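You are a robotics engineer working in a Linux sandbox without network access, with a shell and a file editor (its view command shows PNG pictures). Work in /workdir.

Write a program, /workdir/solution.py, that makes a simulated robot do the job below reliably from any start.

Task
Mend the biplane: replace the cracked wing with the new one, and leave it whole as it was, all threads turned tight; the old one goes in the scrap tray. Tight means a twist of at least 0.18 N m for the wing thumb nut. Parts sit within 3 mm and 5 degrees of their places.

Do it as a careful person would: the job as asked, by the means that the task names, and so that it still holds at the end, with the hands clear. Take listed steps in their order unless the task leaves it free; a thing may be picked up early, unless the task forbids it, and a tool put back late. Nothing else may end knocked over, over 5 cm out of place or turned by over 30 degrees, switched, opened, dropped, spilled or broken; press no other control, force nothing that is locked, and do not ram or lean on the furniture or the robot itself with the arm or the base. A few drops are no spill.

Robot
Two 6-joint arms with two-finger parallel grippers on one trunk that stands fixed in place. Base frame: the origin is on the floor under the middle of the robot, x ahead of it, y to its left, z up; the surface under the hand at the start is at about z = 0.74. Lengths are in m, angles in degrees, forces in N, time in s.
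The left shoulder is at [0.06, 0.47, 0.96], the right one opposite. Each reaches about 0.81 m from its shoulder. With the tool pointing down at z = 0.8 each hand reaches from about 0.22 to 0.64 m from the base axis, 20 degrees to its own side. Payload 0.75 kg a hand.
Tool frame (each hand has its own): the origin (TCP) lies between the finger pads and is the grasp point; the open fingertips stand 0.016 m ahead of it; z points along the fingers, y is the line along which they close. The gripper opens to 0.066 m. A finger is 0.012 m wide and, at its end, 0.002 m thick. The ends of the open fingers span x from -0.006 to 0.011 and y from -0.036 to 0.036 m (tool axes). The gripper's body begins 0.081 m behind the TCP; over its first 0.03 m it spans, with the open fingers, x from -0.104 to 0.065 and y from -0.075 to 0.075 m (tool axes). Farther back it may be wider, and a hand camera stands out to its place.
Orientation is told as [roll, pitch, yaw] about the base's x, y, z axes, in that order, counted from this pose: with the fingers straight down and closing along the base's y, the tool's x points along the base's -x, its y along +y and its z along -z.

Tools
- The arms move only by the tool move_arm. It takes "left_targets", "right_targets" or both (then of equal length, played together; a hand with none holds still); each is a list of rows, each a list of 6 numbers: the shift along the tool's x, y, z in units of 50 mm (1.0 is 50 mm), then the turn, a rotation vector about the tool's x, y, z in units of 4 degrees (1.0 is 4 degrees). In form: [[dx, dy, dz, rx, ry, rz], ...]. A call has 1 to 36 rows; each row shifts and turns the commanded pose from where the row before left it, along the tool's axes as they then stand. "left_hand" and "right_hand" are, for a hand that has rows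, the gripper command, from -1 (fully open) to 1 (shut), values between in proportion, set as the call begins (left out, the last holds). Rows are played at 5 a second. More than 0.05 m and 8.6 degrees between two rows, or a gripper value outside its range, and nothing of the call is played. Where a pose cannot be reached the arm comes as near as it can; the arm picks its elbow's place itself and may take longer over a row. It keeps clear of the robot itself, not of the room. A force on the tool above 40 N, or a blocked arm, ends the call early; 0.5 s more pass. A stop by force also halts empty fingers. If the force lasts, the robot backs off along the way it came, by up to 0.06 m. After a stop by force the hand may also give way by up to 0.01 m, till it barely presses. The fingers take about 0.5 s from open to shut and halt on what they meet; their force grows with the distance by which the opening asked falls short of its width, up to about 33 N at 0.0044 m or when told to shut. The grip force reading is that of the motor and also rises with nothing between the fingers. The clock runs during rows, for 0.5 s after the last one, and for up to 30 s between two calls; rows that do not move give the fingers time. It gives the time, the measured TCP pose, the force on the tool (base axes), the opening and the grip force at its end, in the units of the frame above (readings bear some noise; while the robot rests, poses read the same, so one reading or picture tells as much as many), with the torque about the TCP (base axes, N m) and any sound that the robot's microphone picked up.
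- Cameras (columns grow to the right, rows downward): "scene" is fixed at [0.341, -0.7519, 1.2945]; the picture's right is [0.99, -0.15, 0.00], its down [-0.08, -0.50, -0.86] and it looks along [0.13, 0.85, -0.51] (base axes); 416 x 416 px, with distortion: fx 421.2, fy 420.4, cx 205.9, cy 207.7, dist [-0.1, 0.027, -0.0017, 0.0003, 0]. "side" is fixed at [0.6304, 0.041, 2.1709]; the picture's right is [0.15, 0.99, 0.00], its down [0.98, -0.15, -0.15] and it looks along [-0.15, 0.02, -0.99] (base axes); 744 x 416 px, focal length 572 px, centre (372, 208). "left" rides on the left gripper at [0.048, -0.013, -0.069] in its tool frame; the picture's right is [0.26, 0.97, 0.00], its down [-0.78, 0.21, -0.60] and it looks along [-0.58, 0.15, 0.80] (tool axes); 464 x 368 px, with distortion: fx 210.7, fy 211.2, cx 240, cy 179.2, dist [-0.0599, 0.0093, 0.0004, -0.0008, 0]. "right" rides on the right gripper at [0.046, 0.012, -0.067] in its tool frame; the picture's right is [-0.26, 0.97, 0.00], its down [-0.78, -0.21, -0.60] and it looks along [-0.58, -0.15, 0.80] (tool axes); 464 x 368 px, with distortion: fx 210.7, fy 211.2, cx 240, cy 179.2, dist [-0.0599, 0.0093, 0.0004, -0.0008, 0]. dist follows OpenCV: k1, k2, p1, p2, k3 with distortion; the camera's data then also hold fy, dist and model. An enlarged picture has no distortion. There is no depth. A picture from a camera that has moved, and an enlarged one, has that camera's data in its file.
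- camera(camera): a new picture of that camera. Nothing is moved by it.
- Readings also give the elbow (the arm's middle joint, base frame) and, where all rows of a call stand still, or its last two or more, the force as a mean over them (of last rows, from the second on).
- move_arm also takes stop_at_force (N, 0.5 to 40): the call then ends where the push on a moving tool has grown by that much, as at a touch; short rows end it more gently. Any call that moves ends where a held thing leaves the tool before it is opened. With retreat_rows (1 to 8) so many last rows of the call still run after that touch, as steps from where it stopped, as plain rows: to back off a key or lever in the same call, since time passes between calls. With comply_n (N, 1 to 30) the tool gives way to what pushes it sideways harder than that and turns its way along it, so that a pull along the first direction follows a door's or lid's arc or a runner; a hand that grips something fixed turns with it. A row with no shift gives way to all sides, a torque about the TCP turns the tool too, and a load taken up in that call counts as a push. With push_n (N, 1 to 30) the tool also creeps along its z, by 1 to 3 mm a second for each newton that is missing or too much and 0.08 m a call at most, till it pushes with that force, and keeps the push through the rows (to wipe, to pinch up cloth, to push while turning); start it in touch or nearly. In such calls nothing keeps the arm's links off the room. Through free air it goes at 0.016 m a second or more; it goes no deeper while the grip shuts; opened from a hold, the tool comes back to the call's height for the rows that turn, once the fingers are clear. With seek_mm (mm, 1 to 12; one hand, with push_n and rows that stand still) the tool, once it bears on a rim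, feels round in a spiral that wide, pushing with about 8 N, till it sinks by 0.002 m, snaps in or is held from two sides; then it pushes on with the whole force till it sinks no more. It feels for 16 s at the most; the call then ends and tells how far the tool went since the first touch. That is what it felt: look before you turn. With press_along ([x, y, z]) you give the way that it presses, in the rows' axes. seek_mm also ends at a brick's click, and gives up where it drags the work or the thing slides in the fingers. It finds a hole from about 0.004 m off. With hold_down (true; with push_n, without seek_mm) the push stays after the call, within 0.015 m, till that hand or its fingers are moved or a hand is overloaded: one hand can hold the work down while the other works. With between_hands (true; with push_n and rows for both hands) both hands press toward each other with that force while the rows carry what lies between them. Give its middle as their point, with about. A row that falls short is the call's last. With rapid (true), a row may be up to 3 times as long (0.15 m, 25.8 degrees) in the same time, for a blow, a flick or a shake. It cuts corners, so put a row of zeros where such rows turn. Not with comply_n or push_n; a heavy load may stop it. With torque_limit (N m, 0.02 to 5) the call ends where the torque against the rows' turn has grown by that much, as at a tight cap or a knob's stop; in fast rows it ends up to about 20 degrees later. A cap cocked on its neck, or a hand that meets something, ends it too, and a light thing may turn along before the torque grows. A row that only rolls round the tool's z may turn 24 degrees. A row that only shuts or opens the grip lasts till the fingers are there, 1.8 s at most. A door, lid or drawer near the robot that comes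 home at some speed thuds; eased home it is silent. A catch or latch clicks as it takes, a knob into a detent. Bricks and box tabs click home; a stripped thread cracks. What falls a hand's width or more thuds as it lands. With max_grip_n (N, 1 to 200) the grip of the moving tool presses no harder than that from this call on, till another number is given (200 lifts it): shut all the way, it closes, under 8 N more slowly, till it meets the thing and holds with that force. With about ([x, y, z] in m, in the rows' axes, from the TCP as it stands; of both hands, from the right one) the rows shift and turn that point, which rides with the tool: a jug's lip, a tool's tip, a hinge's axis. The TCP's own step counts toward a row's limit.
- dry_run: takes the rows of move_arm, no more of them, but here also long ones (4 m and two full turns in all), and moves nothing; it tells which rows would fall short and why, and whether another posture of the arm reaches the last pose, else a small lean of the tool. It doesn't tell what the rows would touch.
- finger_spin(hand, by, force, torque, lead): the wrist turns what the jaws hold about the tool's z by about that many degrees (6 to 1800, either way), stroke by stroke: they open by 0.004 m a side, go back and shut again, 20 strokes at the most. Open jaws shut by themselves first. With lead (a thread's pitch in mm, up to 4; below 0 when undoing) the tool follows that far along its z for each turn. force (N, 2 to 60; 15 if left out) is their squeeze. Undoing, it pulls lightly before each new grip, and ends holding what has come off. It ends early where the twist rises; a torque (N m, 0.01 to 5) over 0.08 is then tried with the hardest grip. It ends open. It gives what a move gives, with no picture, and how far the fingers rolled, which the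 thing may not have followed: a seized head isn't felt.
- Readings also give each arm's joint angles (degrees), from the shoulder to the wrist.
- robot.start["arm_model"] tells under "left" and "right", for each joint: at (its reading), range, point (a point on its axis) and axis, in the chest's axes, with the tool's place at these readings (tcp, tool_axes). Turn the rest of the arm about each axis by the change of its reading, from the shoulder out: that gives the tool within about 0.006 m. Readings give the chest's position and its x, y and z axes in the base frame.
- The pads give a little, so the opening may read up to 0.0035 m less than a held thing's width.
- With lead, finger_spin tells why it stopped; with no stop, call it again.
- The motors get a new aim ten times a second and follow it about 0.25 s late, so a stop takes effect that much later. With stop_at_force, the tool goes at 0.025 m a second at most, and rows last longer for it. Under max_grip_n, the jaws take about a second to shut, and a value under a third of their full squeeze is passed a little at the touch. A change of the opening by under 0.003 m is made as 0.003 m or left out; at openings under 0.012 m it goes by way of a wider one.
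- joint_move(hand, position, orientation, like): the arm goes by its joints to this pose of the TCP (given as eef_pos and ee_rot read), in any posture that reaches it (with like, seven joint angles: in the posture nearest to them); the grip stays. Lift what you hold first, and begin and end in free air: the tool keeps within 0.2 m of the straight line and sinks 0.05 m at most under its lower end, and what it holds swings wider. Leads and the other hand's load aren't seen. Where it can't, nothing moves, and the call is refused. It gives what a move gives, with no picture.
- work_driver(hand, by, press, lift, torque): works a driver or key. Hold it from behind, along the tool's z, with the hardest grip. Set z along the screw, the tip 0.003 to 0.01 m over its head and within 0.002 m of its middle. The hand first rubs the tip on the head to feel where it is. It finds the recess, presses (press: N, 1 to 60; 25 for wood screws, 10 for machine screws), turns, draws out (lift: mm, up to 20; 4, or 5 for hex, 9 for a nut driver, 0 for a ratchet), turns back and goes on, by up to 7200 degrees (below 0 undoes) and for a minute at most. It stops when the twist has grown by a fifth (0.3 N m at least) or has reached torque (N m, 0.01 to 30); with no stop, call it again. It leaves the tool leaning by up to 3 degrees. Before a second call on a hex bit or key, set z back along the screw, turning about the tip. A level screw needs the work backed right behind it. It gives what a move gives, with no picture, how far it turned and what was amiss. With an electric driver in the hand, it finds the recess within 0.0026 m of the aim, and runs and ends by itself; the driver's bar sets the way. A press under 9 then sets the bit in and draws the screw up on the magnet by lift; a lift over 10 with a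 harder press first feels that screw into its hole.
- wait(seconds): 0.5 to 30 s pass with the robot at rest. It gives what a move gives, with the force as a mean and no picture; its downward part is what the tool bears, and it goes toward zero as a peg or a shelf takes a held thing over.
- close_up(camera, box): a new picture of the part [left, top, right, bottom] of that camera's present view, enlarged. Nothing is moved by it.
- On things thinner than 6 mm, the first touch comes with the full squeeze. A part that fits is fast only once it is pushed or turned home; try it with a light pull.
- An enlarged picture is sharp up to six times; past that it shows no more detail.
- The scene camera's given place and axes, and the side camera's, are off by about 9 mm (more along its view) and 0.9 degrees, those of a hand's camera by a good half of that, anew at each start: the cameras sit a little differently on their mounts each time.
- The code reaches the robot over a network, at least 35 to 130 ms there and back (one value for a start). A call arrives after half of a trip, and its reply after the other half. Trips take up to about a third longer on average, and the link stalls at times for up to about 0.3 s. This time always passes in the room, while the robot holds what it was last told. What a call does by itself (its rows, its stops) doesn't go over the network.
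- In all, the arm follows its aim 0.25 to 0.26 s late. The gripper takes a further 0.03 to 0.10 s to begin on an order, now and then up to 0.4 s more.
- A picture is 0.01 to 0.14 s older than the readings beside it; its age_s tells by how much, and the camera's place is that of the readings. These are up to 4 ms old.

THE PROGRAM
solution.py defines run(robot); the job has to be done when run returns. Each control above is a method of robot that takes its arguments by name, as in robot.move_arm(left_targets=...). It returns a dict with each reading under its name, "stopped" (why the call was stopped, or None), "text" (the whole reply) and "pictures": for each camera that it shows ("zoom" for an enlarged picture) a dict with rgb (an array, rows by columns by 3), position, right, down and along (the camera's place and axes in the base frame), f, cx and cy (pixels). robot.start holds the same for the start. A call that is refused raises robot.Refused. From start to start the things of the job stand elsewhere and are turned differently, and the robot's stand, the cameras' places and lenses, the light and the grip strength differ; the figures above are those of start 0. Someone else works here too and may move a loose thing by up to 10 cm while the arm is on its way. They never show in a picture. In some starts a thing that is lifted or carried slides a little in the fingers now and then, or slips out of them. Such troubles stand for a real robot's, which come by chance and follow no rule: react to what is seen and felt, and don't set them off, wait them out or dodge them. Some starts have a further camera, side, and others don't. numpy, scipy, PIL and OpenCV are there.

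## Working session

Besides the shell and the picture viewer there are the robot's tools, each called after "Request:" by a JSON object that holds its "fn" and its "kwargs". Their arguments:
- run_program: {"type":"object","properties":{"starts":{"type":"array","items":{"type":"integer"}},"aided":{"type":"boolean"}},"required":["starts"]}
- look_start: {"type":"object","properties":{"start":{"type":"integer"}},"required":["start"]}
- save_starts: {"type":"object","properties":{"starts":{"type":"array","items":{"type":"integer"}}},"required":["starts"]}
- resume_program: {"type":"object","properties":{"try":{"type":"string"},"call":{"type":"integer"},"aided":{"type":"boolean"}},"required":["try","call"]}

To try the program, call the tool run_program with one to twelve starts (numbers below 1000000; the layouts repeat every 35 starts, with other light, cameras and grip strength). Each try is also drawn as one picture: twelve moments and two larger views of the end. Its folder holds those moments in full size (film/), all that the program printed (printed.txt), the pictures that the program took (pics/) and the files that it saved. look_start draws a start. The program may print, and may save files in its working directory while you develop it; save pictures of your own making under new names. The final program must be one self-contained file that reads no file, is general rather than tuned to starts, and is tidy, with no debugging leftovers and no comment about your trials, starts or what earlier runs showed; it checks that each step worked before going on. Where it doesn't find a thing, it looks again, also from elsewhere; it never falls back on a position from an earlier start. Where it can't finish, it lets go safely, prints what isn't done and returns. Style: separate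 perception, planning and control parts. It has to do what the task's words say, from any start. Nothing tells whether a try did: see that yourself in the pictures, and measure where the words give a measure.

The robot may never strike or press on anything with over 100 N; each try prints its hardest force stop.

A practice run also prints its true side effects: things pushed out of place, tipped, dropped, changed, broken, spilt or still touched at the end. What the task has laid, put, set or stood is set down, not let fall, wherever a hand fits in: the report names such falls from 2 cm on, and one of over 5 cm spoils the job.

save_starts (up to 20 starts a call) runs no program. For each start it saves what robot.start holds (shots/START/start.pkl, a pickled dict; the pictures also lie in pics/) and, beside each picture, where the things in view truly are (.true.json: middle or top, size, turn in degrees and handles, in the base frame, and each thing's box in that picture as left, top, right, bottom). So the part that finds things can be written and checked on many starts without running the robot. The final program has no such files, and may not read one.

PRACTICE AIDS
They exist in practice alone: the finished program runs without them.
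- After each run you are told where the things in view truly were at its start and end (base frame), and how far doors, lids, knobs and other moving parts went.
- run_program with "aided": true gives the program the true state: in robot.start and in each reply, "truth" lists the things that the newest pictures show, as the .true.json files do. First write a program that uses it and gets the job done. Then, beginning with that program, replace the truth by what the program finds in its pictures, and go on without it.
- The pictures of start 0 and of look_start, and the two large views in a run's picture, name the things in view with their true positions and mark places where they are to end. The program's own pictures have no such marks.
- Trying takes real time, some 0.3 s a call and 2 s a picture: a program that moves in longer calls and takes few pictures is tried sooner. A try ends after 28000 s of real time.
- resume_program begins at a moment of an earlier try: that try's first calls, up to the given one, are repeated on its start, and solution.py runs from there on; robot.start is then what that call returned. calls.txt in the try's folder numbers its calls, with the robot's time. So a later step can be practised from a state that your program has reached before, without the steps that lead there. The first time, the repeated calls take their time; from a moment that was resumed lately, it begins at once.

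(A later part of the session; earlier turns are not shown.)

```bash
cd /workdir; cat src/d_map.py src/e_chart.py src/f_eyes.py
```

```text
# =============================================================================
# Perception: where the things are, and how far the arms' readings are off
# =============================================================================

SIDES = ("left", "right")
ARM_DOUBT = np.r_[np.radians([0.7, 1.0, 1.2, 2.0, 2.0, 2.0]), [0.0008] * 3, np.radians([0.5, 0.5, 0.5])]
SIGHTING_NOISE = np.r_[[0.00025] * 3, np.radians([0.15, 0.15, 0.1])]
DRIFT_PER_METRE = 0.25


class Map:
    """A Kalman filter over the errors of both arms and the places (x, y, yaw) of the things.

    The place of a mounted part counts from the thing that carries it.
    """

    def __init__(self, things):
        self.slots = {side: np.arange(12) + 12 * k for k, side in enumerate(SIDES)}
        self.slots.update({thing: np.arange(3) + 24 + 3 * k for k, thing in enumerate(things)})
        self.state = np.zeros(24 + 3 * len(things))
        self.covariance = np.diag(np.r_[ARM_DOUBT, ARM_DOUBT, np.zeros(3 * len(things))] ** 2)
        self.known, self.last_seen_from = [], {}

    def arm_errors(self, side):
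        return self.state[self.slots[side]]

    def put(self, thing, place, doubt=0.03, yaw_doubt=15.0):
        """Enter a thing, forgetting what was known of it."""
        slot = self.slots[thing]
        self.state[slot] = place[0, 3], place[1, 3], np.radians(yaw_of(place))
        self.covariance[slot, :] = self.covariance[:, slot] = 0
        self.loosen(thing, doubt, yaw_doubt)
        if thing not in self.known:
            self.known.append(thing)

    def forget(self, thing):
        if thing in self.known:
            self.known.remove(thing)

    def loosen(self, thing, doubt, yaw_doubt):
        """The thing may have shifted and turned by about this much."""
        slot = self.slots[thing]
        self.covariance[slot, slot] += np.array([doubt, doubt, np.radians(yaw_doubt)]) ** 2

    def offset(self, thing, state=None):
        x, y, yaw = (self.state if state is None else state)[self.slots[thing]]
        return flat(x, y, 0.0, np.degrees(yaw))

    def place(self, thing, state=None):
        base = self.offset(thing.carrier, state) if thing.carrier else np.eye(4)
        level = base @ self.offset(thing, state) @ shift(z=thing.level)
        return level if thing.slant is None else level @ thing.slant

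    def seen_in(self, shot, thing, state=None):
        """The thing's pose in the frame of the camera that took a snapshot."""
        state = self.state if state is None else state
        return inverse(shot.camera(state[self.slots[shot.side]])) @ self.place(thing, state)

    def drift(self, shot):
        """An arm's errors change as it goes to another posture."""
        arm, here = self.slots[shot.side], shot.camera(np.zeros(12))
        way = difference(here, self.last_seen_from.get(shot.side, here))
        self.last_seen_from[shot.side] = here
        self.covariance[arm, arm] += (ARM_DOUBT * DRIFT_PER_METRE * (norm(way[:3]) + 0.1 * norm(way[3:]))) ** 2

    def update(self, shot, thing, fit, most_surprise):
        """Take in a sighting of a level thing, unless it is too far from what was expected."""
        self.drift(shot)
        noise = np.linalg.inv(fit.information + np.eye(6)) + np.diag(SIGHTING_NOISE ** 2)
        involved = np.concatenate([self.slots[key] for key in (shot.side, thing, thing.carrier) if key])

        def miss(state):
            return to_vector(inverse(fit.placed) @ self.seen_in(shot, thing, state))

        state = self.state
        for _ in range(3):
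            error, jacobian = miss(state), np.zeros((6, len(state)))
            for k in involved:
                jacobian[:, k] = (miss(state + 1e-6 * np.eye(len(state))[k]) - error) / 1e-6
            innovation = -error - jacobian @ (self.state - state)
            spread = jacobian @ self.covariance @ jacobian.T + noise
            gain = self.covariance @ jacobian.T @ np.linalg.inv(spread)
            state = self.state + gain @ innovation
        surprise = innovation @ np.linalg.solve(spread, innovation)
        trace("update", thing.name, fit.matched, round(fit.share, 2), innovation * S6, round(surprise, 1))  #DEV
        if surprise > most_surprise:
            return False
        self.state, self.covariance = state, self.covariance - gain @ spread @ gain.T
        return True


# =============================================================================
# Perception: the table from above, by colour
# =============================================================================

CELL = 4 * MM
CELLS = np.stack(np.meshgrid(np.arange(0.10, 0.92, CELL), np.arange(-0.80, 0.88, CELL), indexing="ij"), -1)
UNSEEN, OTHER, BARE, PALE = 0, 1, 2, 3
PAINTS = {"yellow": 4, "red": 5, "orange": 6}


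def classify(view):
    """Sort the pixels by their colour, taking that of the table in the same picture as the measure."""
    red, green, blue = np.moveaxis(view.blurred(0.7), -1, 0)
    hue, saturation = (green - blue) / np.maximum(red - blue, 1), (red - blue) / np.maximum(red, 1)
    brown = (red > 60) & (hue > 0.3) & (hue < 0.5) & (saturation > 0.25) & (saturation < 0.62)
    labels = np.full(red.shape, OTHER, np.uint8)
    if brown.sum() < 500:
        return labels
    hue, saturation, light = hue - np.median(hue[brown]), saturation - np.median(saturation[brown]), red / np.median(red[brown])
    labels[(abs(hue) < 0.055) & (abs(saturation) < 0.12) & (light > 0.55) & (light < 1.4)] = BARE
    labels[(saturation < -0.2) & (light > 0.85)] = PALE
    vivid = (saturation > 0.12) & (light > 0.6)
    labels[vivid & (hue > 0.15)] = PAINTS["yellow"]
    labels[vivid & (hue < -0.22)] = PAINTS["red"]
    labels[vivid & (hue >= -0.22) & (hue < -0.03) & (saturation > 0.18)] = PAINTS["orange"]
    return labels


def stencil(polygon, yaw, margin=0.0):
    """A polygon, turned and widened, as a kernel of cells about its origin."""
    half = int((np.linalg.norm(polygon, axis=1).max() + 0.03) / CELL)
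    corners = polygon @ turn("z", yaw)[:2, :2].T / CELL + half
    fine = np.zeros((4 * (2 * half + 1),) * 2, np.uint8)
    corners = np.rint(4 * corners[:, ::-1] + 1.5).astype(np.int32)
    cv2.fillPoly(fine, [corners], 1)
    if margin:
        cv2.polylines(fine, [corners], True, 1, int(8 * margin / CELL))
    return cv2.resize(fine.astype(np.float32), None, fx=0.25, fy=0.25, interpolation=cv2.INTER_AREA)


class Snapshot:
    """A picture from a hand's camera, with the posture in which it was taken."""

    def __init__(self, hand):
        self.hand, self.side, self.joints = hand, hand.side, hand.joints()
        self.fingers = [apply(inverse(hand.mount), solid) for solid in Fingers(hand.reading("width")).solids]
        self.load, self.load_pose = hand.load, hand.load_pose
        self.view = hand.link.picture(hand.side)
        self._labels = None

    def camera(self, errors=None):
        return self.hand.pose(errors, self.joints) @ self.hand.mount

    def own_solids(self):
        """The fingers and what they hold, in the camera's frame."""
        held = self.load.shape.solids if self.load else []
        return self.fingers + [apply(inverse(self.hand.mount) @ self.load_pose, solid) for solid in held]

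    def chart(self, z):
        """The colour that shows at each cell of a level plane."""
        if self._labels is None:
            self._labels = classify(self.view)
        camera = self.camera()
        points = apply(inverse(camera), np.dstack([CELLS, np.full(CELLS.shape[:2], z)]))
        near = np.linalg.norm(points, axis=-1) < 2.8 * (camera[2, 3] - z)
        labels = self._labels[self.view.indices(self.view.project(points[near]))]
        chart = np.full(near.shape, UNSEEN, np.uint8)
        chart[near] = np.where(self.view.shows(points[near]), labels, UNSEEN)
        return chart


def find_patches(chart, shape, count=2):
    """Where the shape's patch of paint stands out from its surroundings: score, x, y and yaw of the best places."""
    painted = chart == PAINTS[shape.paint]
    inside = np.where(painted, 1.0, np.where(chart == UNSEEN, 0.0, -0.6)).astype(np.float32)
    around = np.select([painted | (chart == PALE), chart == BARE, chart == OTHER], [-1.0, 1.0, 0.5]).astype(np.float32)
    yaws, scores = np.arange(0.0, shape.symmetry, 6.0), []
    for yaw in yaws:
        body = stencil(shape.patch, yaw)
        ring = stencil(shape.patch, yaw, 12 * MM) - stencil(shape.patch, yaw, 3 * MM)
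        fill = cv2.filter2D(inside, -1, body / body.sum(), borderType=cv2.BORDER_CONSTANT)
        frame = cv2.filter2D(around, -1, ring / ring.sum(), borderType=cv2.BORDER_CONSTANT)
        scores.append(np.where(fill > 0.25, fill + frame, 0.0))
    best, best_yaw = np.max(scores, 0), yaws[np.argmax(scores, 0)]
    found = []
    while len(found) < count and best.max() > 0.6:
        cell = np.unravel_index(np.argmax(best), best.shape)
        found.append((float(best[cell]), *CELLS[cell], best_yaw[cell]))
        best[np.linalg.norm(CELLS - CELLS[cell], axis=-1) < 0.05] = 0
    return found


def chart_heights(charts):
    """A rough height above the table for each cell: none where it shows bare, much where something pale stands."""
    charts = np.array(charts)
    bare = ((charts == BARE).sum(0) > 0.45 * (charts != UNSEEN).sum(0)).astype(np.uint8)
    for operation, size in ((cv2.MORPH_CLOSE, 3), (cv2.MORPH_OPEN, 7)):
        bare = cv2.morphologyEx(bare, operation, np.ones((size, size), np.uint8))
    pale = ((charts == PALE).any(0) & (bare == 0)).astype(np.uint8)
    for operation, size in ((cv2.MORPH_OPEN, 3), (cv2.MORPH_CLOSE, 21)):
        pale = cv2.morphologyEx(pale, operation, np.ones((size, size), np.uint8))
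    return np.where(pale > 0, 0.3, np.where(bare > 0, 0.0, 0.03)).astype(np.float32)


# =============================================================================
# Perception: finding the things in snapshots
# =============================================================================

FREE_SPREAD = [0.02] * 3 + [0.08] * 3
SLANTS = [np.eye(4)] + [turn(axis, degrees) for axis, sizes in (("y", (12, 25)), ("x", (20,))) for size in sizes for degrees in (size, -size)]
HELD_SPREAD = [0.004, 0.002, 0.004, 0.015, 0.03, 0.1]


class Eyes:
    """Keeps the map in step with what the hands' cameras show."""

    def __init__(self, kit, world):
        self.kit, self.world = kit, world

    def screen(self, shot, but=()):
        """Mark what the hand and the known things hide in a snapshot."""
        others = [apply(self.world.seen_in(shot, thing), solid)
                  for thing in self.world.known if thing not in but for solid in thing.shape.solids]
        shot.view.screen_off(shot.own_solids() + others)

    def fit_near(self, shot, shape, guess, radius):
        """The fit of a shape that lies within `radius` of a guess."""
        if radius > 5 * MM:
            step = max(radius / 8, 2 * MM)
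            guess = search_edges(shot.view, shape, guess, grid(radius, step, (-2 * step, 0, 2 * step)), np.arange(-8, 9, 2), step)
        guess = search_edges(shot.view, shape, guess, grid(3 * MM, MM), shape.fine_yaws(), 1.5 * MM)
        return fit_edges(shot.view, shape, guess, FREE_SPREAD, reaches=(6, 4, 2.5, 2, 2))

    def take_in(self, shot, thing, fit):
        if thing.slant is not None:
            self.enter(thing, shot.camera() @ fit.placed)
            return True
        if thing.shape.symmetry < 90:
            self.world.loosen(thing, 0.0, thing.shape.symmetry)
        if self.world.update(shot, thing, fit, most_surprise=25):
            return True
        self.world.loosen(thing.carrier or thing, 0.02, 10.0)
        self.world.loosen(thing, 0.0, 2.0)
        return self.world.update(shot, thing, fit, most_surprise=60)

    def sight(self, shot, thing):
        """Measure a thing that is about where the map has it; tells whether it was there, and lies as it did."""
        self.screen(shot, but=[thing])
        guess = self.world.seen_in(shot, thing)
        if len(shown_edges(shot.view, thing.shape, guess)) < 30:
            return False
        for radius in (0.0, 0.016):
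            fit = self.fit_near(shot, thing.shape, guess, radius)
            if fit.good:
                return self.take_in(shot, thing, fit)
        trace("no sight", thing.name, fit.matched, round(fit.share, 2))  #DEV
        return False

    def rise_of(self, shot, thing):
        """How far a thing is above its level; None if too little of it shows."""
        self.screen(shot, but=[thing])
        fit = self.fit_near(shot, thing.shape, self.world.seen_in(shot, thing), 0.0)
        trace("rise of", thing.name, fit.matched, ((shot.camera() @ fit.placed)[2, 3] - thing.level) * 1000)  #DEV
        return (shot.camera() @ fit.placed)[2, 3] - thing.level if fit.matched >= 30 else None

    def top_wing(self):
        wings = [wing for wing in self.kit.wings if wing.carrier and wing.slant is None]
        return wings[-1] if wings else None

    def sight_plane(self, shot):
        nut = self.kit.nut
        free_nut = nut if nut.carrier and nut is not shot.load else None
        return any([self.sight(shot, thing) for thing in (self.top_wing(), self.kit.plane, free_nut) if thing])

    def sight_any(self, shot, thing):
        """Measure a thing; a mounted part goes by the plane."""
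        if thing is self.kit.plane or thing.carrier and thing.slant is None:
            return self.sight_plane(shot)
        return self.sight(shot, thing)

    def sight_load(self, shot):
        """Measure how the held part sits in the fingers; tells whether that could be seen."""
        hand, view = shot.hand, shot.view
        shape, prior = hand.load.shape, inverse(hand.mount) @ hand.load_pose
        view.screen_off(shot.fingers)
        slides = np.array([(x, 0, z) for x in np.arange(-10, 10.5, 1.25) for z in np.arange(-6, 6.5, 1.5)]) * MM
        for shifts, pitches in ((np.zeros((1, 3)), [0]), (slides, [0, 4, -4, 8, -8, 14, -14])):
            for pitch in pitches:
                tipped = prior @ turn("y", pitch)
                guess = search_edges(view, shape, tipped, shifts, shape.fine_yaws(), 1.5 * MM)
                fit = fit_edges(view, shape, guess, HELD_SPREAD, tipped, reaches=(6, 4, 2.5, 2, 2))
                if fit.good:
                    trace("load", hand.load.name, fit.matched, round(fit.share, 2), to_vector(inverse(prior) @ fit.placed) * S6)  #DEV
                    hand.load_pose = shot.load_pose = hand.mount @ fit.placed
                    return True
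        trace("no load sight", hand.load.name, fit.matched, round(fit.share, 2))  #DEV
        return False

    def group(self, thing):
        """The loose thing that this is or is mounted on, all that moves with it, and what marks it from afar."""
        root = thing.carrier or thing
        if root is self.kit.plane:
            return root, [root] + self.kit.mounted(), self.top_wing() or root
        return root, [root], root

    def levels(self, part):
        """The heights that a part's top may have where it lies level and loose."""
        floors = {self.kit.new_wing: [REST_TOP], self.kit.old_wing: [TRAY_FLOOR]}.get(part, [])
        return [floor + part.height for floor in floors + [TABLE]]

    def guesses(self, shots, thing):
        """The places of a thing that its colour suggests, the likeliest first."""
        root, group, mark = self.group(thing)
        levels = self.levels(root) + [root.seat, root.gate] * (root not in self.world.known) if root in self.kit.parts else [mark.level]
        found = []
        for shot in shots:
            self.screen(shot, but=group)
            for level in levels:
                found += [(*patch, level) for patch in find_patches(shot.chart(level + mark.shape.patch_height), mark.shape)]
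        return [flat(x, y, level, yaw) for _, x, y, yaw, level in sorted(found, reverse=True)]

    def fits(self, shot, thing):
        """The good fits of a thing's mark in a snapshot; a part that was dropped may lie askew."""
        root, group, mark = self.group(thing)
        guesses = self.guesses([shot], thing)[:5]
        flips = (0, 180) if mark.shape.symmetry == 360 else (0,)
        self.screen(shot, but=group)
        for slant in SLANTS if root in self.kit.parts else SLANTS[:1]:
            for guess in guesses if slant is SLANTS[0] else guesses[:2]:
                starts = [inverse(shot.camera()) @ guess @ slant @ turn("z", flip) for flip in flips]
                fit = max((self.fit_near(shot, mark.shape, start, 0.016) for start in starts), key=lambda f: f.share)
                trace("guess", mark.name, guess[:3, 3] * 1000, fit.matched, round(fit.share, 2))  #DEV
                if fit.good and not self.is_another(shot.camera() @ fit.placed, mark):
                    yield fit

    def is_another(self, place, mark):
        """Whether something of the same colour is known to be at this very place."""
        others = [thing for thing in self.world.known if thing is not mark and thing.shape.paint == mark.shape.paint]
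        return any(norm(self.world.place(thing)[:3, 3] - place[:3, 3]) < 6 * MM for thing in others if thing is not self.kit.plane)

    def enter(self, part, place):
        """Enter a part at a measured pose: on the stud or loose, level or askew."""
        plane, level = self.world.place(self.kit.plane), flat(*place[:3, 3], yaw_of(place))
        on_stud = self.kit.plane in self.world.known and norm(place[:2, 3] - plane[:2, 3]) < 5 * MM
        levels = [part.seat, part.gate] if part is self.kit.nut else [part.seat]
        nearest = min(levels if on_stud else self.levels(part), key=lambda z: abs(z - place[2, 3]))
        sure = 12.0 if part.width > np.ptp(part.shape.patch[:, 0]) - MM else 5.0
        askew = tilt_of(place) > sure or abs(nearest - place[2, 3]) > (3.5 * MM if on_stud else 5 * MM)
        part.level, part.slant = (place[2, 3], inverse(level) @ place) if askew else (nearest, None)
        part.carrier = self.kit.plane if on_stud else None
        self.world.put(part, inverse(plane) @ level if on_stud else level, 0.5 * MM if on_stud else 0.1, 30.0)
        trace("enter", part.name, place[:3, 3] * 1000, round(tilt_of(place), 1), "askew", askew, "on stud", on_stud)  #DEV

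    def locate(self, shot, thing):
        """Find a thing anywhere in a snapshot and enter it in the map; tells whether it was found."""
        root, _, mark = self.group(thing)
        before, was_known = self.world.place(root), root in self.world.known
        for fit in self.fits(shot, thing):
            place = shot.camera() @ fit.placed
            if mark is not root:
                place = self.facing(shot, fit.placed) @ inverse(self.world.offset(mark))
            else:
                place = place @ turn("z", nearest_turn(before, place, root.shape.symmetry))
            if root in self.kit.parts:
                self.enter(root, place)
            else:
                self.world.put(root, place, 0.1, 30.0)
            fit.placed = fit.placed @ turn("z", nearest_turn(self.world.seen_in(shot, mark), fit.placed, mark.shape.symmetry))
            if mark.slant is not None or self.world.update(shot, mark, fit, most_surprise=60):
                return True
            self.world.put(root, before)
            if not was_known:
                self.world.forget(root)
        return False

    def facing(self, shot, wing):
        """The pose of a mounted wing, turned so that its y points to the plane's tail."""
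        plane, drop = self.kit.plane, shift(z=self.kit.plane.level - self.top_wing().level)
        shot.view.screen_off(shot.own_solids() + [apply(wing, solid) for solid in self.top_wing().shape.solids])
        options = [wing @ turn("z", flip) for flip in (0, 180)]
        fits = [self.fit_near(shot, plane.shape, option @ drop, 0.0) for option in options]
        trace("facing", [(f.matched, round(f.share, 2)) for f in fits])  #DEV
        return shot.camera() @ options[int(np.argmax([fit.matched * (fit.share + 0.1) for fit in fits]))]

    def table_heights(self, shots):
        for shot in shots:
            self.screen(shot)
        return chart_heights([shot.chart(TABLE) for shot in shots])


def nearest_turn(wanted, actual, symmetry):
    """The multiple of `symmetry` by which to turn a pose about its z so that it comes nearest to another."""
    twist = yaw_of(inverse(actual) @ wanted)
    return twist - wrap(twist, symmetry)
```

```bash
cd /workdir; cat src/g_arm.py src/h_hand.py src/i_plan.py
```

```text
# =============================================================================
# Control: kinematics and motion of one hand
# =============================================================================

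JOINTS = [0, 1, 3, 4, 5, 6]
STRAIGHT_ELBOW = np.radians(14.0)


class Kinematics:
    """Forward and inverse kinematics of one arm, from the model that the robot gives."""

    def __init__(self, start, side):
        model = start["arm_model"][side]
        chest = pose(orthonormal(np.array(start["chest axes"], float).T), start["chest position"])
        self.at = np.radians(model["at"])[JOINTS]
        self.limits = np.radians(model["range"])[JOINTS]
        self.points = apply(chest, np.array(model["point"])[JOINTS])
        axes = np.array(model["axis"])[JOINTS] @ chest[:3, :3].T
        self.axes = axes / np.linalg.norm(axes, axis=1)[:, None]
        self.tool = chest @ pose(orthonormal(np.array(model["tool_axes"]).T), model["tcp"])
        self.shoulder = self.points[1]
        self.roll_sign = np.sign(self.axes[5] @ self.tool[:3, 2])
        self.hand_length = norm(self.tool[:3, 3] - self.points[4])

    def forward(self, joints, with_jacobian=False):
        chain, axes, points = np.eye(4), [], []
        for axis, point, angle in zip(self.axes, self.points, joints - self.at):
            axes.append(chain[:3, :3] @ axis)
            points.append(apply(chain, point))
            rotation = cv2.Rodrigues(axis * angle)[0]
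            chain = chain @ pose(rotation, point - rotation @ point)
        tool = chain @ self.tool
        if not with_jacobian:
            return tool
        return tool, np.vstack([np.cross(axes, tool[:3, 3] - np.array(points)).T, np.transpose(axes)])

    def inverse(self, goal, seed):
        joints = np.array(seed, float)
        for _ in range(40):
            tool, jacobian = self.forward(joints, True)
            error = difference(goal, tool)
            if abs(error).max() < 2e-6:
                break
            step = np.linalg.solve(jacobian.T @ jacobian + 1e-6 * np.eye(6), jacobian.T @ error)
            joints += step * min(1.0, 0.4 / abs(step).max())
            joints[2] = max(joints[2], STRAIGHT_ELBOW)
        return joints

    def posture(self, goal):
        """The elbow-up joint angles for a pose, with the wrist bent its usual way."""
        wrist = goal[:3, 3] - self.hand_length * goal[:3, 2] - self.shoulder
        base = np.arctan2(wrist[1], wrist[0]) * np.sign(self.axes[0, 2])
        seed = np.r_[base, np.radians([25.0, 80.0, 0.0, 75.0, 0.0])]
        tool = self.forward(seed)
        seed[5] = np.radians(yaw_of(inverse(tool) @ goal)) * self.roll_sign
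        joints = self.inverse(goal, seed)
        joints[3:] = wrap(joints[3:], 2 * np.pi)
        if joints[4] < 0:
            joints[3:] = wrap(joints[3:] * (1, -1, 1) + (np.pi, 0, np.pi), 2 * np.pi)
        return self.inverse(goal, joints)

    def allows(self, joints, margin=0.0):
        slack = np.radians(1.0 + margin)
        inside = (joints > self.limits[:, 0] + slack).all() and (joints < self.limits[:, 1] - slack).all()
        return bool(inside and joints[2] > STRAIGHT_ELBOW + 4 * slack)


class Setback(Exception):
    """A step did not work."""


class Lost(Setback):
    """A thing is not where it was last seen."""

    def __init__(self, thing, last_place, why="is not where it was last seen"):
        super().__init__(f"the {thing.name} {why}")
        self.thing, self.last_place = thing, last_place


class Dropped(Lost):
    """A part has left the fingers, and it is not known how it lies."""

    def __init__(self, part, last_place, why="slipped out of the fingers"):
        super().__init__(part, last_place, why)


class Link:
    """The connection to the robot; keeps the newest readings."""

    def __init__(self, robot):
        self.robot, self.start, self.readings = robot, robot.start, robot.start

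    def call(self, name, **arguments):
        try:
            reply = getattr(self.robot, name)(**arguments)
        except self.robot.Refused as refusal:
            raise Setback(f"the robot refused {name}: {refusal}")
        if "left_eef_pos" in reply:
            self.readings = reply
        return reply

    def picture(self, camera):
        return View(self.call("camera", camera=camera)["pictures"][camera])


MOST_ROWS, ROW_SHIFT, ROW_TURN = 36, 0.049, np.radians(8.5)
ROW_UNITS = np.array([0.05] * 3 + [np.radians(4.0)] * 3)
STILL = np.zeros(6)
OPEN = 0.066
HOVER = 5.5 * MM

# How far each joint trails its aim: by friction when it turns, and under the arm's weight.
FRICTION = np.radians([0.1, 0.8, 0.43, 0.13, 0.17, 0.16])
SAG_SHOULDER, SAG_ELBOW = np.radians([-0.76, -0.62, -0.27]), np.radians([0.0, -0.48, 0.0])
JOINT_STIFFNESS, WRIST_STIFFNESS = 220.0, 0.175  # N m a radian, N m a degree
TAP = np.array([0.0025, 0.0025, 0.006])


class Hand:
    """Moves one tool to true poses, through the errors of its readings and the friction of its joints."""

    def __init__(self, link, world, side):
        self.link, self.world, self.side = link, world, side
        self.arm = Kinematics(link.start, side)
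        self.sign = np.sign(self.arm.shoulder[1])
        self.load, self.load_pose = None, None
        self._joints = (None, None)
        self.aim = self.command(self.joints())
        view = View(link.start["pictures"][side])
        self.mount = find_mount(view, self.reading("width"), inverse(self.read_pose()) @ view.given)

    def reading(self, name):
        return self.link.readings[f"{self.side}_{name}"]

    def read_pose(self):
        rotation = Rotation.from_euler("xyz", self.reading("ee_rot"), degrees=True).as_matrix()
        return pose(rotation @ TOOL_DOWN, self.reading("eef_pos"))

    def joints(self):
        if self._joints[0] is not self.link.readings:
            seed = np.radians(self.reading("joint angles"))[JOINTS]
            self._joints = (self.link.readings, self.arm.inverse(self.read_pose(), seed))
        return self._joints[1]

    def pose(self, errors=None, joints=None):
        """Where the tool truly is, as far as is known."""
        errors = self.world.arm_errors(self.side) if errors is None else errors
        joints = self.joints() if joints is None else joints
        return self.arm.forward(joints + errors[:6]) @ from_vector(errors[6:])

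    def wrist_roll(self, goal=None):
        """How far the wrist is rolled about the tool's z, now or at a pose."""
        joints = self.joints() if goal is None else self.joints_for(goal)
        return float(np.degrees(joints[5]) * self.arm.roll_sign)

    def miss(self, goal):
        return difference(goal, self.pose())

    def joints_for(self, goal):
        """The joint readings at which the tool truly has this pose."""
        errors = self.world.arm_errors(self.side)
        return self.arm.posture(goal @ inverse(from_vector(errors[6:]))) - errors[:6]

    def reaches(self, goal, margin=0.0):
        joints = self.joints_for(goal)
        return norm(difference(goal, self.pose(joints=joints))) < 1e-3 and self.arm.allows(joints, margin)

    def radius(self, point):
        return norm((point - self.arm.shoulder)[:2])

    def outward(self, point):
        """The level direction from the shoulder to a point."""
        return turn("z", bearing(point - self.arm.shoulder))[:3, 0]

    def aside(self, distance):
        """The sideways shift of the tool after which its camera sees past a load to what was under it."""
        return shift(y=-distance * np.sign(self.mount[1, 3]))

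    def within_reach(self, goal):
        """The pose, drawn toward the shoulder as far as it takes to reach it."""
        for distance in np.arange(0.0, 0.3, 0.01):
            nearer = shift(*-distance * self.outward(goal[:3, 3])) @ goal
            if self.reaches(nearer, margin=0.5):
                return nearer
        return goal

    def follow(self, aims):
        """Take the aim through these poses; tells whether it got to the last."""
        rows, last = [], self.aim
        for aim in aims:
            start, step = last, to_vector(inverse(last) @ aim)
            parts = int(max(norm(step[:3]) / ROW_SHIFT, norm(step[3:]) / ROW_TURN)) + 1
            for k in range(1, parts + 1):
                following = start @ from_vector(step * k / parts)
                rows.append(to_vector(inverse(last) @ following))
                last = following
        return self.play(rows)

    def play(self, rows, **options):
        """Play rows of shifts and rotation vectors; tells whether they ran to their end."""
        for first in range(0, len(rows), MOST_ROWS):
            batch = np.array(rows[first:first + MOST_ROWS])
            reply = self.link.call("move_arm", **{f"{self.side}_targets": (batch / ROW_UNITS).tolist()}, **options)
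            for row in batch:
                self.aim = self.aim @ from_vector(row)
            cut_short = bool(reply["stopped"]) or "out of reach" in reply["text"]
            if cut_short:
                trace("CUT", extra(reply))  #DEV
                self.aim = self.command(self.joints()) @ turn("z", self.twist() / WRIST_STIFFNESS * bool(self.load))
            if self.load and self.reading("width") < self.load.width - 8 * MM:
                part, self.load = self.load, None
                raise Dropped(part, self.pose() @ self.load_pose)
            if cut_short:
                return False
        return True

    def command(self, joints, directions=0.0):
        """The aim that brings the joints to these angles when they turn in these directions."""
        levers = np.sin(np.cumsum(joints[[1, 2, 4]]))
        sag = np.array([0, SAG_SHOULDER @ levers, SAG_ELBOW @ levers, 0, 0, 0])
        return self.arm.forward(joints + sag + FRICTION * directions)

    def correct_aim(self, shortfall):
        """The arm's own aim wanders from the sum of the rows; take it to lag by these joint angles."""
        self.aim = self.arm.forward(self.arm.inverse(self.aim, self.joints()) - shortfall)

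    def path(self, target, step):
        """Joint angles along a straight line of the tool."""
        start = self.joints()
        ends = [self.arm.forward(joints)[:3, 3] for joints in (start, target)]
        turns = [self.arm.forward(start + (target - start) * t) for t in np.linspace(0, 1, 5)]
        angle = sum(norm(difference(a, b)[3:]) for a, b in zip(turns, turns[1:]))
        count = int(max(norm(ends[1] - ends[0]) / step, angle / np.radians(7.5))) + 1
        path = []
        for t in np.arange(count + 1) / count:
            blend = start + (target - start) * t
            path.append(self.arm.inverse(pose(self.arm.forward(blend)[:3, :3], ends[0] * (1 - t) + ends[1] * t), blend))
        return path

    def glide(self, goal, step, learning):
        """Go straight to a pose, putting this share of what it misses down to the aim; tells whether it got near."""
        if not self.reaches(goal):
            raise Setback(f"the {self.side} hand does not reach {goal[:3, 3].round(3)}")
        path = self.path(self.joints_for(goal), step)
        directions = [np.clip((b - a) * (len(path) - 1) / np.radians(0.15), -1, 1) for a, b in zip(path, path[1:])]
        aims = [self.command(joints, way) for joints, way in zip(path[1:], directions)]
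        arrived = self.follow(aims + [aims[-1], self.command(path[-1])]) and norm(self.miss(goal)[:3]) < 0.02
        trace("move", self.side, goal[:3, 3] * 1000, self.miss(goal) * S6, self.reading("ft_force"))  #DEV
        if arrived:
            self.correct_aim(learning * abs(directions[-1]) * np.clip(path[-1] - self.joints(), -0.03, 0.03))
        return arrived

    def move(self, goal, step=0.03, learning=0.3):
        """Go to a pose through free air."""
        if not self.glide(goal, step, learning):
            raise Setback(f"the {self.side} hand was held up on its way")

    def ease(self, goal, step=0.005):
        """Go slowly toward a pose, as far as what the tool or its load meets will let it."""
        self.glide(goal, step, learning=0.0)

    def rise(self, height):
        if self.pose()[2, 3] < height - 0.01:
            self.move(self.within_reach(at_height(self.pose(), height)))

    def travel(self, goal, height):
        """Go to a pose, or as near as the arm reaches, by way of this height unless it is close by."""
        way = self.miss(goal)
        if norm(way[:2]) + 0.1 * norm(way[3:]) > 0.025:
            self.rise(height)
            if goal[2, 3] < height - 0.01:
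                self.move(self.within_reach(at_height(goal, height)), step=0.045)
        self.move(self.within_reach(goal))

    def servo(self, goal, tolerance, rise=MM, twist=1.0, tries=12, point=(0.0, 0.0, 0.0)):
        """Tap the arm through its joints' friction till this point of the tool is where it belongs.

        The tool's pose comes from the function `goal`. Tells whether it got there.
        """
        axes = turn("z", bearing(self.pose()[:3, 3] - self.arm.shoulder))[:3, :3]
        limits = np.array([tolerance, tolerance, rise])
        strength, before, moves = np.ones(3), None, 0
        for count in range(tries + 1):
            error = (apply(goal(), point) - apply(self.pose(), point)) @ axes
            twisted = moves < 3 and abs(self.miss(goal())[3:]).max() > np.radians(twist)
            off = abs(error) > limits
            if count == tries or not (off.any() or twisted):
                break
            if twisted or (abs(error) > limits + 2 * MM).any():
                self.move(goal(), learning=0.5)
                before, moves = None, moves + 1
                continue
            if before is not None:
                progress = np.where(abs(before) > limits, 1 - error / (before + 1e-9), 1.0)
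                strength *= np.where(progress < 0.3, 1.25, np.where(progress > 1.5, 0.75, 1.0))
                self.aim = shift(*(axes @ (-0.3 * error * (progress < 0.3)))) @ self.aim
            tap = off * np.sign(error) * np.minimum((TAP + 0.5 * abs(error)) * strength, 3 * TAP)
            centre = shift(*(axes @ (off * error))) @ self.command(self.joints())
            self.follow([shift(*(axes @ tap)) @ centre, centre])
            before = error
        trace("servo FAILED" if off.any() else "servo", count, moves, error * 1000, np.degrees(self.miss(goal())[3:]))  #DEV
        return not off.any()

    def before_dip(self, goal):
        """A pose, as near the present height as is safe, from which a dip ends at the goal."""
        depth = np.clip(self.pose()[2, 3] - goal[2, 3], HOVER - MM, HOVER + MM)
        joints = self.joints_for(goal)
        joints[1] += depth / self.arm.forward(joints, True)[1][2, 1]
        return self.pose(joints=joints)

    def dip(self, depth):
        """Sink by the shoulder alone, which keeps the tool from straying sideways; it gives way to what it meets."""
        joints = self.joints()
        shoulder = np.eye(6)[1]
        angle = -depth / self.arm.forward(joints, True)[1][2, 1]
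        aims = [self.command(joints + shoulder * angle * t, shoulder * np.sign(angle)) for t in (0.0, 0.25, 0.5, 0.75, 1.0, 1.0)]
        self.follow(aims)

    def press(self, joints, force):
        """Lean straight down with about this force, from the posture of these joint angles; the wrist keeps its roll."""
        per_newton = -self.arm.forward(joints, True)[1][2] * (0, 1, 1, 0, 0, 0) / JOINT_STIFFNESS
        end = self.arm.inverse(self.command(joints), joints) + force * per_newton
        for _ in range(2):
            start = self.arm.inverse(self.aim, self.joints())
            end[5] = start[5]
            self.follow([self.arm.forward(start + (end - start) * t) for t in (1 / 3, 2 / 3, 1)])
            lacking = force - self.push()
            if abs(lacking) < 4.5:
                return
            trace("PRESS", force, self.push(), self.reading("ft_force"))  #DEV
            self.correct_aim(0.6 * lacking * per_newton)

    def push(self):
        """How hard the tool presses down, less the shoulder's friction, which also reads as an outward force."""
        force = np.array(self.reading("ft_force"))
        return force[2] - 0.3 * force @ self.outward(self.pose()[:3, 3])

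    def roll(self, degrees, rate=23.5, **options):
        """Turn the tool about its own axis, by `rate` degrees a row; tells whether it turned all the way."""
        count = int(abs(degrees) / rate) + 1
        return self.play([[0, 0, 0, 0, 0, np.radians(degrees / count)]] * count, **options)

    def twist(self):
        """The torque with which the wrist rolls the tool, by its motor."""
        return -float(np.dot(self.reading("torque"), self.read_pose()[:3, 2]))

    def grip(self, part, place):
        """Shut the fingers on a part that has this pose."""
        self.set_grip(0.0)
        if abs(self.reading("width") - part.width) > 4 * MM:
            self.set_grip(OPEN)
            raise Setback(f"the fingers did not close on the {part.name}")
        self.load, self.load_pose = part, inverse(self.pose()) @ place

    def let_go(self, width=OPEN):
        self.load = None
        self.set_grip(width)

    def set_grip(self, width):
        self.play([STILL], **{f"{self.side}_hand": float(np.clip(1 - 2 * width / OPEN, -1, 1))})


# =============================================================================
# Planning: grasps, and room on the table
# =============================================================================

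FINGERTIP = 16 * MM
TRANSIT = TABLE + 0.19
EASY_REACH = 0.548


def lattice(x, y, z):
    """Points, in metres, that cover a level rectangle given in millimetres."""
    xs, ys = (np.linspace(low, high, int((high - low) / 20) + 2) for low, high in (x, y))
    return np.array([(a, b, z) for a in xs for b in ys]) * MM


def underside(part):
    corners = np.vstack(part.shape.solids) / MM
    return lattice(*zip(corners.min(0)[:2], corners.max(0)[:2]), corners[:, 2].min())


FINGERTIPS = lattice((-6, 11), (-38, 38), 16)
HAND_POINTS = np.vstack([FINGERTIPS, lattice((-25, 20), (-62, 62), -8), lattice((-104, 70), (-75, 75), -58)])


def grasp(part, flip=0.0, lean=0.0, depth=None):
    """The tool's pose in a part's frame, with the fingertips kept off what it lies on."""
    floor = max([z for z in part.floors if z < part.level - part.height + 2 * MM], default=TABLE)
    depth = min(depth or part.depth, part.level - floor - MM) - 6 * MM * abs(np.sin(np.radians(lean)))
    return turn("z", flip) @ down(part.aside, 0, -depth, 0, lean) @ shift(z=-FINGERTIP)


def turns_of(shape):
    return np.arange(0.0, 360.0, min(shape.symmetry, 180.0))


class Room:
    """What stands on the table, and the spots that are kept for parts."""

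    LEVELS = np.array([0.0, 0.031, 0.05, 0.12])

    def __init__(self, world):
        self.world, self.heights, self.spots = world, {}, {}

    @staticmethod
    def mark(heights, corners):
        cells = np.rint((corners[:, :2] - CELLS[0, 0]) / CELL).astype(np.int32)
        covered = np.zeros(heights.shape, np.uint8)
        cv2.fillConvexPoly(covered, cv2.convexHull(np.ascontiguousarray(cells[:, ::-1])), 1)
        np.maximum(heights, covered * (corners[:, 2].max() - TABLE), out=heights)

    def distances(self, hand, but, on_bare_table=False):
        """For each level, how far each cell is from anything that stands higher, as this hand has seen the table."""
        heights = self.heights[hand] * (on_bare_table | (self.heights[hand] > self.LEVELS[-1]))
        places = {thing: self.world.place(thing) for thing in self.world.known}
        for thing, place in list(places.items()) + list(self.spots.items()) * on_bare_table:
            if thing not in but:
                for solid in thing.shape.solids:
                    self.mark(heights, apply(place, solid))
                if on_bare_table and isinstance(thing, Part) and not thing.carrier:
                    self.mark(heights, apply(place, lattice((-45, 45), (-45, 45), 0)))
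        return CELL * np.array([cv2.distanceTransform((heights <= level).astype(np.uint8), cv2.DIST_L2, 5) for level in self.LEVELS])

    def clearance(self, distances, points):
        cells = np.clip(np.rint((points[..., :2] - CELLS[0, 0]) / CELL).astype(int), 0, np.array(CELLS.shape[:2]) - 1)
        levels = np.maximum(np.searchsorted(self.LEVELS, points[..., 2] - TABLE - 5 * MM) - 1, 0)
        return distances[levels, cells[..., 0], cells[..., 1]].min(-1)

    def comfort(self, hand, tool, distances, lift=0.0):
        """How well a hand can work at this pose, and rise from it; the more the better."""
        if not (hand.reaches(tool, margin=1.0) and hand.reaches(shift(z=lift) @ tool, margin=0.5)):
            return -np.inf
        roll = abs(hand.wrist_roll(tool))
        stretch = hand.radius(tool[:3, 3] - hand.arm.hand_length * tool[:3, 2])
        room = min(self.clearance(distances, apply(tool, HAND_POINTS)), 0.02)
        return 10 * room - 3 * max(stretch - 0.52, 0) - 0.001 * max(roll - 90, 0) - 0.02 * max(roll - 160, 0)

    def best_tool(self, hand, tools, but, lift=0.0):
        distances = self.distances(hand, but)
        scores = [self.comfort(hand, tool, distances, lift) for tool in tools]
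        if max(scores) == -np.inf:
            raise Setback(f"the {hand.side} hand does not reach {tools[0][:3, 3].round(3)}")
        return int(np.argmax(scores))

    def choose_grasp(self, hand, part, seats):
        """The grasp that suits where the part is, and one of the poses that it is to have on the stud."""
        place = self.world.place(part)
        distances = self.distances(hand, [thing for thing in self.world.known if thing is part or thing.carrier or thing is part.carrier])
        lift = TRANSIT - part.seat
        for leans in ((0,), (12, -12, 24, -24)):
            options = [grasp(part, flip, lean) for flip in turns_of(part.shape) for lean in leans]
            scores = [self.comfort(hand, place @ option, distances, lift if part.carrier else 0.025)
                      + max([self.comfort(hand, seat @ option, distances, lift) for seat in seats], default=0.0)
                      for option in options]
            if max(scores) > -np.inf:
                return options[int(np.argmax(scores))]
        raise Setback(f"the {part.name} is out of reach")

    def reserve(self, hand, part, near):
        """Keep a spot for a part where there is room for it and for the hand."""
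        distances = self.distances(hand, [part], on_bare_table=True)
        cells = CELLS[::2, ::2].reshape(-1, 2)
        cells = cells[distances[0, ::2, ::2].ravel() > 0.02]
        offsets = cells - hand.arm.shoulder[:2]
        radii, bearings = np.linalg.norm(offsets, axis=1), np.degrees(np.arctan2(offsets[:, 1], offsets[:, 0]))
        costs = 0.1 * np.maximum(abs(radii - 0.41) - 0.08, 0) + 0.02 * np.linalg.norm(cells - near[:2], axis=1)
        body = np.vstack([underside(part), apply(grasp(part), HAND_POINTS)])
        best_score, best = 0.0, None
        for yaw in np.arange(-180, 180, 15):
            place = flat(0, 0, TABLE + part.height, yaw)
            usable = np.flatnonzero((abs(radii - 0.41) < 0.13) & (abs(wrap(yaw - bearings)) < 95))
            points = apply(place, body) + np.pad(cells[usable], ((0, 0), (0, 1)))[:, None]
            scores = np.minimum(self.clearance(distances, points), 0.04) - costs[usable]
            if len(usable) and scores.max() > best_score:
                best_score, best = scores.max(), shift(*cells[usable[np.argmax(scores)]]) @ place
        if best is None:
            raise Setback(f"there is no room on the table for the {part.name}")
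        trace("spot", part.name, best[:3, 3] * 1000, round(yaw_of(best)), round(best_score, 3))  #DEV
        self.spots[part] = best
```

```bash
cd /workdir; cat src/j_scout.py src/k_work.py
```

```text
# =============================================================================
# Control: looking round
# =============================================================================

LOOKOUT = TABLE + 0.33


class Scout:
    """Takes the hands' cameras to where they show what is looked for."""

    def __init__(self, hands, eyes):
        self.hands, self.eyes, self.world = hands, eyes, eyes.world

    def nearer_hand(self, place):
        return min(self.hands, key=lambda hand: hand.radius(place[:3, 3]))

    def lookout(self, hand, ahead, inward, lean):
        x, y, _ = hand.arm.shoulder
        return down(x + ahead, y - hand.sign * inward, LOOKOUT, 0.0, lean)

    def rest(self, hand):
        goal = self.lookout(hand, 0.24, 0.0, 0.0)
        if norm(hand.miss(goal)[:3]) > 0.03:
            hand.travel(goal, LOOKOUT)

    def clear_for(self, hand):
        for other in self.hands:
            if other is not hand:
                self.rest(other)

    def tour(self, hand):
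        """Snapshots of the hand's half of the table."""
        self.clear_for(hand)
        shots = []
        for view in ((0.22, 0.37, 8), (0.25, 0.37, -22), (0.25, 0.0, -22), (0.22, 0.0, 8)):
            hand.travel(self.lookout(hand, *view), LOOKOUT)
            shots.append(Snapshot(hand))
        return shots

    def look_over(self, hand, place, roll=0.0):
        """A snapshot of a place from above; a hand that holds something looks past it."""
        self.clear_for(hand)
        x, y, z = place[:3, 3]
        height = LOOKOUT if hand.load else np.clip(z + 0.2, TRANSIT + 0.02, LOOKOUT)
        over = down(x, y, height, bearing(hand.outward(place[:3, 3])) + roll)
        hand.travel(over @ hand.aside(0.2 if hand.load else 0.0), height)
        return Snapshot(hand)

    def search(self, thing, shots, hand=None):
        """Look closely at each place where the snapshots suggest the thing; tells whether it was found."""
        tried = []
        for guess in self.eyes.guesses(shots, thing):
            if len(tried) < 4 and all(norm(guess[:2, 3] - place[:2, 3]) > 0.06 for place in tried):
                tried.append(guess)
                looker = hand or self.nearer_hand(guess)
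                if any(self.eyes.locate(self.look_over(looker, guess, roll), thing) for roll in (0.0, 50.0 * looker.sign)):
                    return True
        return False

    def find(self, thing, last_place, hand):
        """Find a thing anew: round its last place first, then all over the table."""
        for roll in (0.0, 70.0, -70.0):
            shot = self.look_over(hand, last_place, roll)
            if thing is not self.eyes.kit.plane:
                self.eyes.sight_plane(shot)
            if self.eyes.locate(shot, thing):
                return
        if not self.search(thing, self.tour(hand), hand) and not self.search(thing, [s for h in self.hands if h is not hand for s in self.tour(h)]):
            raise Setback(f"the {thing.name} is nowhere to be seen")

    def confirm(self, hand, thing):
        """Measure a thing from above, or find it anew if it has moved."""
        place = self.world.place(thing)
        if not any(self.eyes.sight_any(self.look_over(hand, place, roll), thing) for roll in (0.0, -40.0 * hand.sign)):
            self.find(thing, place, hand)

    def glance(self, hand, thing):
        """Measure what the hand holds, and a thing if enough of it shows; gives the snapshot if it did."""
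        shot = Snapshot(hand)
        if hand.load:
            self.eyes.sight_load(shot)
        return shot if self.eyes.sight_any(shot, thing) else None

    def check(self, hand, thing):
        """Measure a thing that has to show from where the hand is."""
        shot = self.glance(hand, thing)
        if not shot:
            raise Lost(thing, self.world.place(thing))
        return shot


# =============================================================================
# Control: handling the parts
# =============================================================================

MOST_PIVOT = 8.0
SIDESTEPS = [turn("z", yaw) @ shift(x=size * MM) @ turn("z", -yaw)
             for size, yaws in ((0.0, (0, 0)), (0.9, (0, 180, 90, 270)), (1.7, (45, 225, 135, 315))) for yaw in yaws]
TWISTS = [turn("z", yaw) for yaw in (0.0, 0.7, -0.7, 1.5, -1.5, 2.5, -2.5)]


class Handler:
    """Picks parts up, sets them down, and threads them on the stud."""

    def __init__(self, kit, scout, room):
        self.kit, self.scout, self.room = kit, scout, room
        self.eyes, self.world = scout.eyes, scout.world
        self.taken_from, self.misses = {}, {}

    def seats(self, part):
        """The poses that a part may have on the stud."""
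        plane, wing = self.world.place(self.kit.plane), self.eyes.top_wing()
        guide = self.world.place(wing) if wing and part is self.kit.upper_wing else plane
        seat = flat(plane[0, 3], plane[1, 3], part.seat, yaw_of(guide) + 180 * (guide[:3, 0] @ plane[:3, 0] < 0))
        keeps_its_way = part in (self.kit.cabin, self.kit.upper_wing)
        return [seat] if keeps_its_way else [seat @ turn("z", yaw) for yaw in turns_of(part.shape)]

    def approach(self, hand, part, hold):
        """Bring the open hand down to a part, measuring on the way; the function `hold` gives the grasp."""
        self.scout.clear_for(hand)
        over = self.world.place(part) @ hold()
        hand.travel(at_height(over, min(TRANSIT, over[2, 3] + 0.12)), TRANSIT)
        self.scout.check(hand, part)
        hand.travel(shift(z=0.025) @ self.world.place(part) @ hold(), TRANSIT)
        self.scout.check(hand, part)
        goal = self.world.place(part) @ hold()
        hand.ease(goal, step=0.01)
        hand.servo(lambda: goal, MM, twist=1.5, tries=6)

    def pick(self, hand, part, seats=()):
        hold = self.room.choose_grasp(hand, part, seats)
        self.approach(hand, part, lambda: hold)
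        place = self.world.place(part)
        hand.grip(part, place)
        hand.load_pose = shift(y=-hand.load_pose[1, 3]) @ hand.load_pose
        self.taken_from[part] = None if part.carrier or part.slant is not None else place
        carrier, part.carrier, part.slant = part.carrier, None, None
        self.world.forget(part)
        if carrier:
            self.world.loosen(carrier, 0.003, 3.0)
        self.lift(hand, TRANSIT if carrier else hand.pose()[2, 3] + 0.02)
        self.eyes.sight_load(Snapshot(hand))

    def lift(self, hand, height):
        hand.ease(hand.within_reach(at_height(hand.pose(), height)), step=0.008)

    def put(self, hand, place, floor, within=None):
        """Set the held part down with its top at this pose, on a floor of this height, maybe `within` a thing."""
        part = hand.load
        if within:
            relative = inverse(self.world.place(within)) @ place
            hand.travel(shift(z=0.06) @ place @ inverse(hand.load_pose), TRANSIT)
            self.eyes.sight(Snapshot(hand), within)
            place = self.world.place(within) @ relative
        hand.travel(shift(z=0.02) @ place @ inverse(hand.load_pose), TRANSIT)
        self.eyes.sight_load(Snapshot(hand))
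        goal = place @ inverse(hand.load_pose)
        goal = shift(z=max(floor - apply(goal, FINGERTIPS)[:, 2].min(), 0.0)) @ goal
        hand.ease(shift(z=-MM) @ goal)
        laid = hand.pose() @ hand.load_pose
        hand.let_go(part.width + 0.014)
        part.level = floor + part.height
        self.world.put(part, laid, 0.003, 3.0)
        hand.move(hand.within_reach(shift(z=0.04) @ hand.pose()))
        hand.set_grip(OPEN)

    def park(self, hand):
        """Set the held part down where it came from, or on a free spot."""
        part, origin = hand.load, self.taken_from.pop(hand.load, None)
        if origin is None:
            self.room.reserve(hand, part, self.world.place(self.kit.plane)[:3, 3])
        spot = self.room.spots[part] if origin is None else origin
        spots = [spot @ turn("z", yaw) for yaw in turns_of(part.shape)]
        best = self.room.best_tool(hand, [spot @ inverse(hand.load_pose) for spot in spots], but=[part])
        self.put(hand, spots[best], spot[2, 3] - part.height)
        self.room.spots.pop(part, None)
        self.scout.check(hand, part)

    def unload(self, hand):
        """Empty the hand, and take it up clear of the work."""
        if hand.load and not hand.load.carrier:
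            if hand.pose()[2, 3] < TRANSIT - 0.01:
                self.lift(hand, TRANSIT)
            self.park(hand)
        elif hand.load or hand.reading("width") < OPEN - 3 * MM:
            hand.press(hand.joints(), 0.0)
            hand.let_go()
        hand.rise(TRANSIT)

    def height_of_load(self, hand):
        return (hand.pose() @ hand.load_pose)[2, 3]

    def line_up(self, hand, which, level, offset):
        """Bring the held part to where a dip takes its top to this level over the stud; tells whether it got there."""
        part = hand.load
        for count in range(5):
            self.scout.glance(hand, self.kit.plane)
            contact = at_height(self.seats(part)[which], level) @ offset @ inverse(hand.load_pose)
            mouth = apply(hand.load_pose, (0, 0, -part.bore))
            miss = apply(hand.before_dip(contact), mouth) - apply(hand.pose(), mouth)
            if count == 4 or count and norm(miss[:2]) < 0.65 * MM:
                trace("lined up", count, miss * 1000, np.degrees(hand.miss(contact)[3:]))  #DEV
                return norm(miss[:2]) < 1.5 * MM
            hand.servo(lambda: hand.before_dip(contact), 0.4 * MM, rise=1.5 * MM, twist=0.7, point=mouth)

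    def dip_past(self, hand, level):
        """Dip till the top of the held part is well under this level; tells whether it got there."""
        part, before = hand.load, hand.load_pose
        depth = level - self.height_of_load(hand)
        for _ in range(3):
            hand.dip(5 * MM - depth)
            self.eyes.sight_load(Snapshot(hand))
            last, depth = depth, level - self.height_of_load(hand)
            trace("dip", part.name, round(depth * 1000, 1), "off", apply(inverse(self.seats(part)[0]) @ hand.pose() @ hand.load_pose, (0, 0, -part.bore))[:2] * 1000, "pivot", round(tilt_of(hand.load_pose), 1), hand.reading("ft_force"))  #DEV
            if depth > 3 * MM or depth < last + 0.7 * MM or tilt_of(inverse(before) @ hand.load_pose) > 3.0:
                break
        return depth > 3 * MM

    def sink_past(self, hand, which, level, offsets):
        """Lower the held part past a level at which it may catch, trying these offsets in turn."""
        part, catch = hand.load, (hand.load, level)
        for _ in range(5):
            if tilt_of(hand.load_pose) > MOST_PIVOT and self.taken_from.get(part) is not None and self.misses.get(catch):
                raise Setback(f"the {part.name} has turned in the fingers")
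            hand.ease(at_height(self.seats(part)[which], level + HOVER) @ inverse(hand.load_pose))
            if self.line_up(hand, which, level, offsets[self.misses.get(catch, 0) % len(offsets)]):
                probe(hand, part, "hover")  #DEV
                if self.dip_past(hand, level):
                    return
                probe(hand, part, "blocked")  #DEV
                self.misses[catch] = self.misses.get(catch, 0) + 1
                self.world.loosen(self.kit.plane, 0.001, 1.0)
        raise Setback(f"the {part.name} does not go on")

    def thread_on(self, hand):
        """Get the hole of the held part over the stud's tip; tells which of its seats it is to take."""
        part, plane = hand.load, self.kit.plane
        self.scout.clear_for(hand)
        clear = STUD_TIP + part.height + 0.012
        tools = [at_height(seat, clear) @ inverse(hand.load_pose) for seat in self.seats(part)]
        which = self.room.best_tool(hand, tools, but=self.world.known)
        hand.travel(tools[which] @ hand.aside(0.06), TRANSIT)
        self.scout.check(hand, plane)
        hand.move(at_height(self.seats(part)[which], clear) @ inverse(hand.load_pose))
        self.scout.glance(hand, plane)
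        self.sink_past(hand, which, STUD_TIP + part.bore, SIDESTEPS)
        return which

    def settle(self, hand, which):
        """Slide the held part down the stud; tells whether it got to its seat."""
        part = hand.load
        for depth in (2 * MM, 4.5 * MM):
            hand.ease(shift(z=-depth) @ self.seats(part)[which] @ inverse(hand.load_pose), step=0.004)
            self.eyes.sight_load(Snapshot(hand))
            trace("seat", part.name, round((self.height_of_load(hand) - part.seat) * 1000, 1), hand.reading("ft_force"))  #DEV
            if self.height_of_load(hand) < part.seat + 1.5 * MM:
                return True
        return False

    def work_past_gate(self, hand, which):
        """Try the held part at slight turns where it has caught on its way down; tells whether it got to its seat."""
        part = hand.load
        probe(hand, part, "caught")  #DEV
        if self.height_of_load(hand) < part.gate - 3 * MM:
            return False
        self.world.loosen(self.kit.plane, 0.002, 2.0)
        try:
            self.sink_past(hand, which, part.gate, TWISTS)
        except Dropped:
            raise
        except Setback:
            return False
        return self.settle(hand, which)

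    def mount(self, hand):
        """Thread the held part on the stud, and let go of it as far down as it goes."""
        part = hand.load
        which = self.thread_on(hand)
        seated = self.settle(hand, which) or self.work_past_gate(hand, which)
        seat = self.seats(part)[which]
        hand.let_go()
        self.enter_mounted(part, seat)
        hand.move(hand.within_reach(shift(z=0.04) @ hand.pose()))
        if not seated or (self.eyes.rise_of(self.scout.check(hand, part), part) or 0.0) > 4 * MM:
            probe(hand, part, "unseated")  #DEV
            part.carrier = None
            raise Dropped(part, seat, "may not sit on its seat")
        probe(hand, part, "released")  #DEV

    def enter_mounted(self, part, seat):
        relative = inverse(self.world.place(self.kit.plane)) @ seat
        part.carrier, part.level = self.kit.plane, part.seat
        self.taken_from.pop(part, None)
        self.world.put(part, turn("z", yaw_of(relative)), 0.3 * MM, 2.0)
        self.world.loosen(self.kit.plane, 0.003, 3.0)
```

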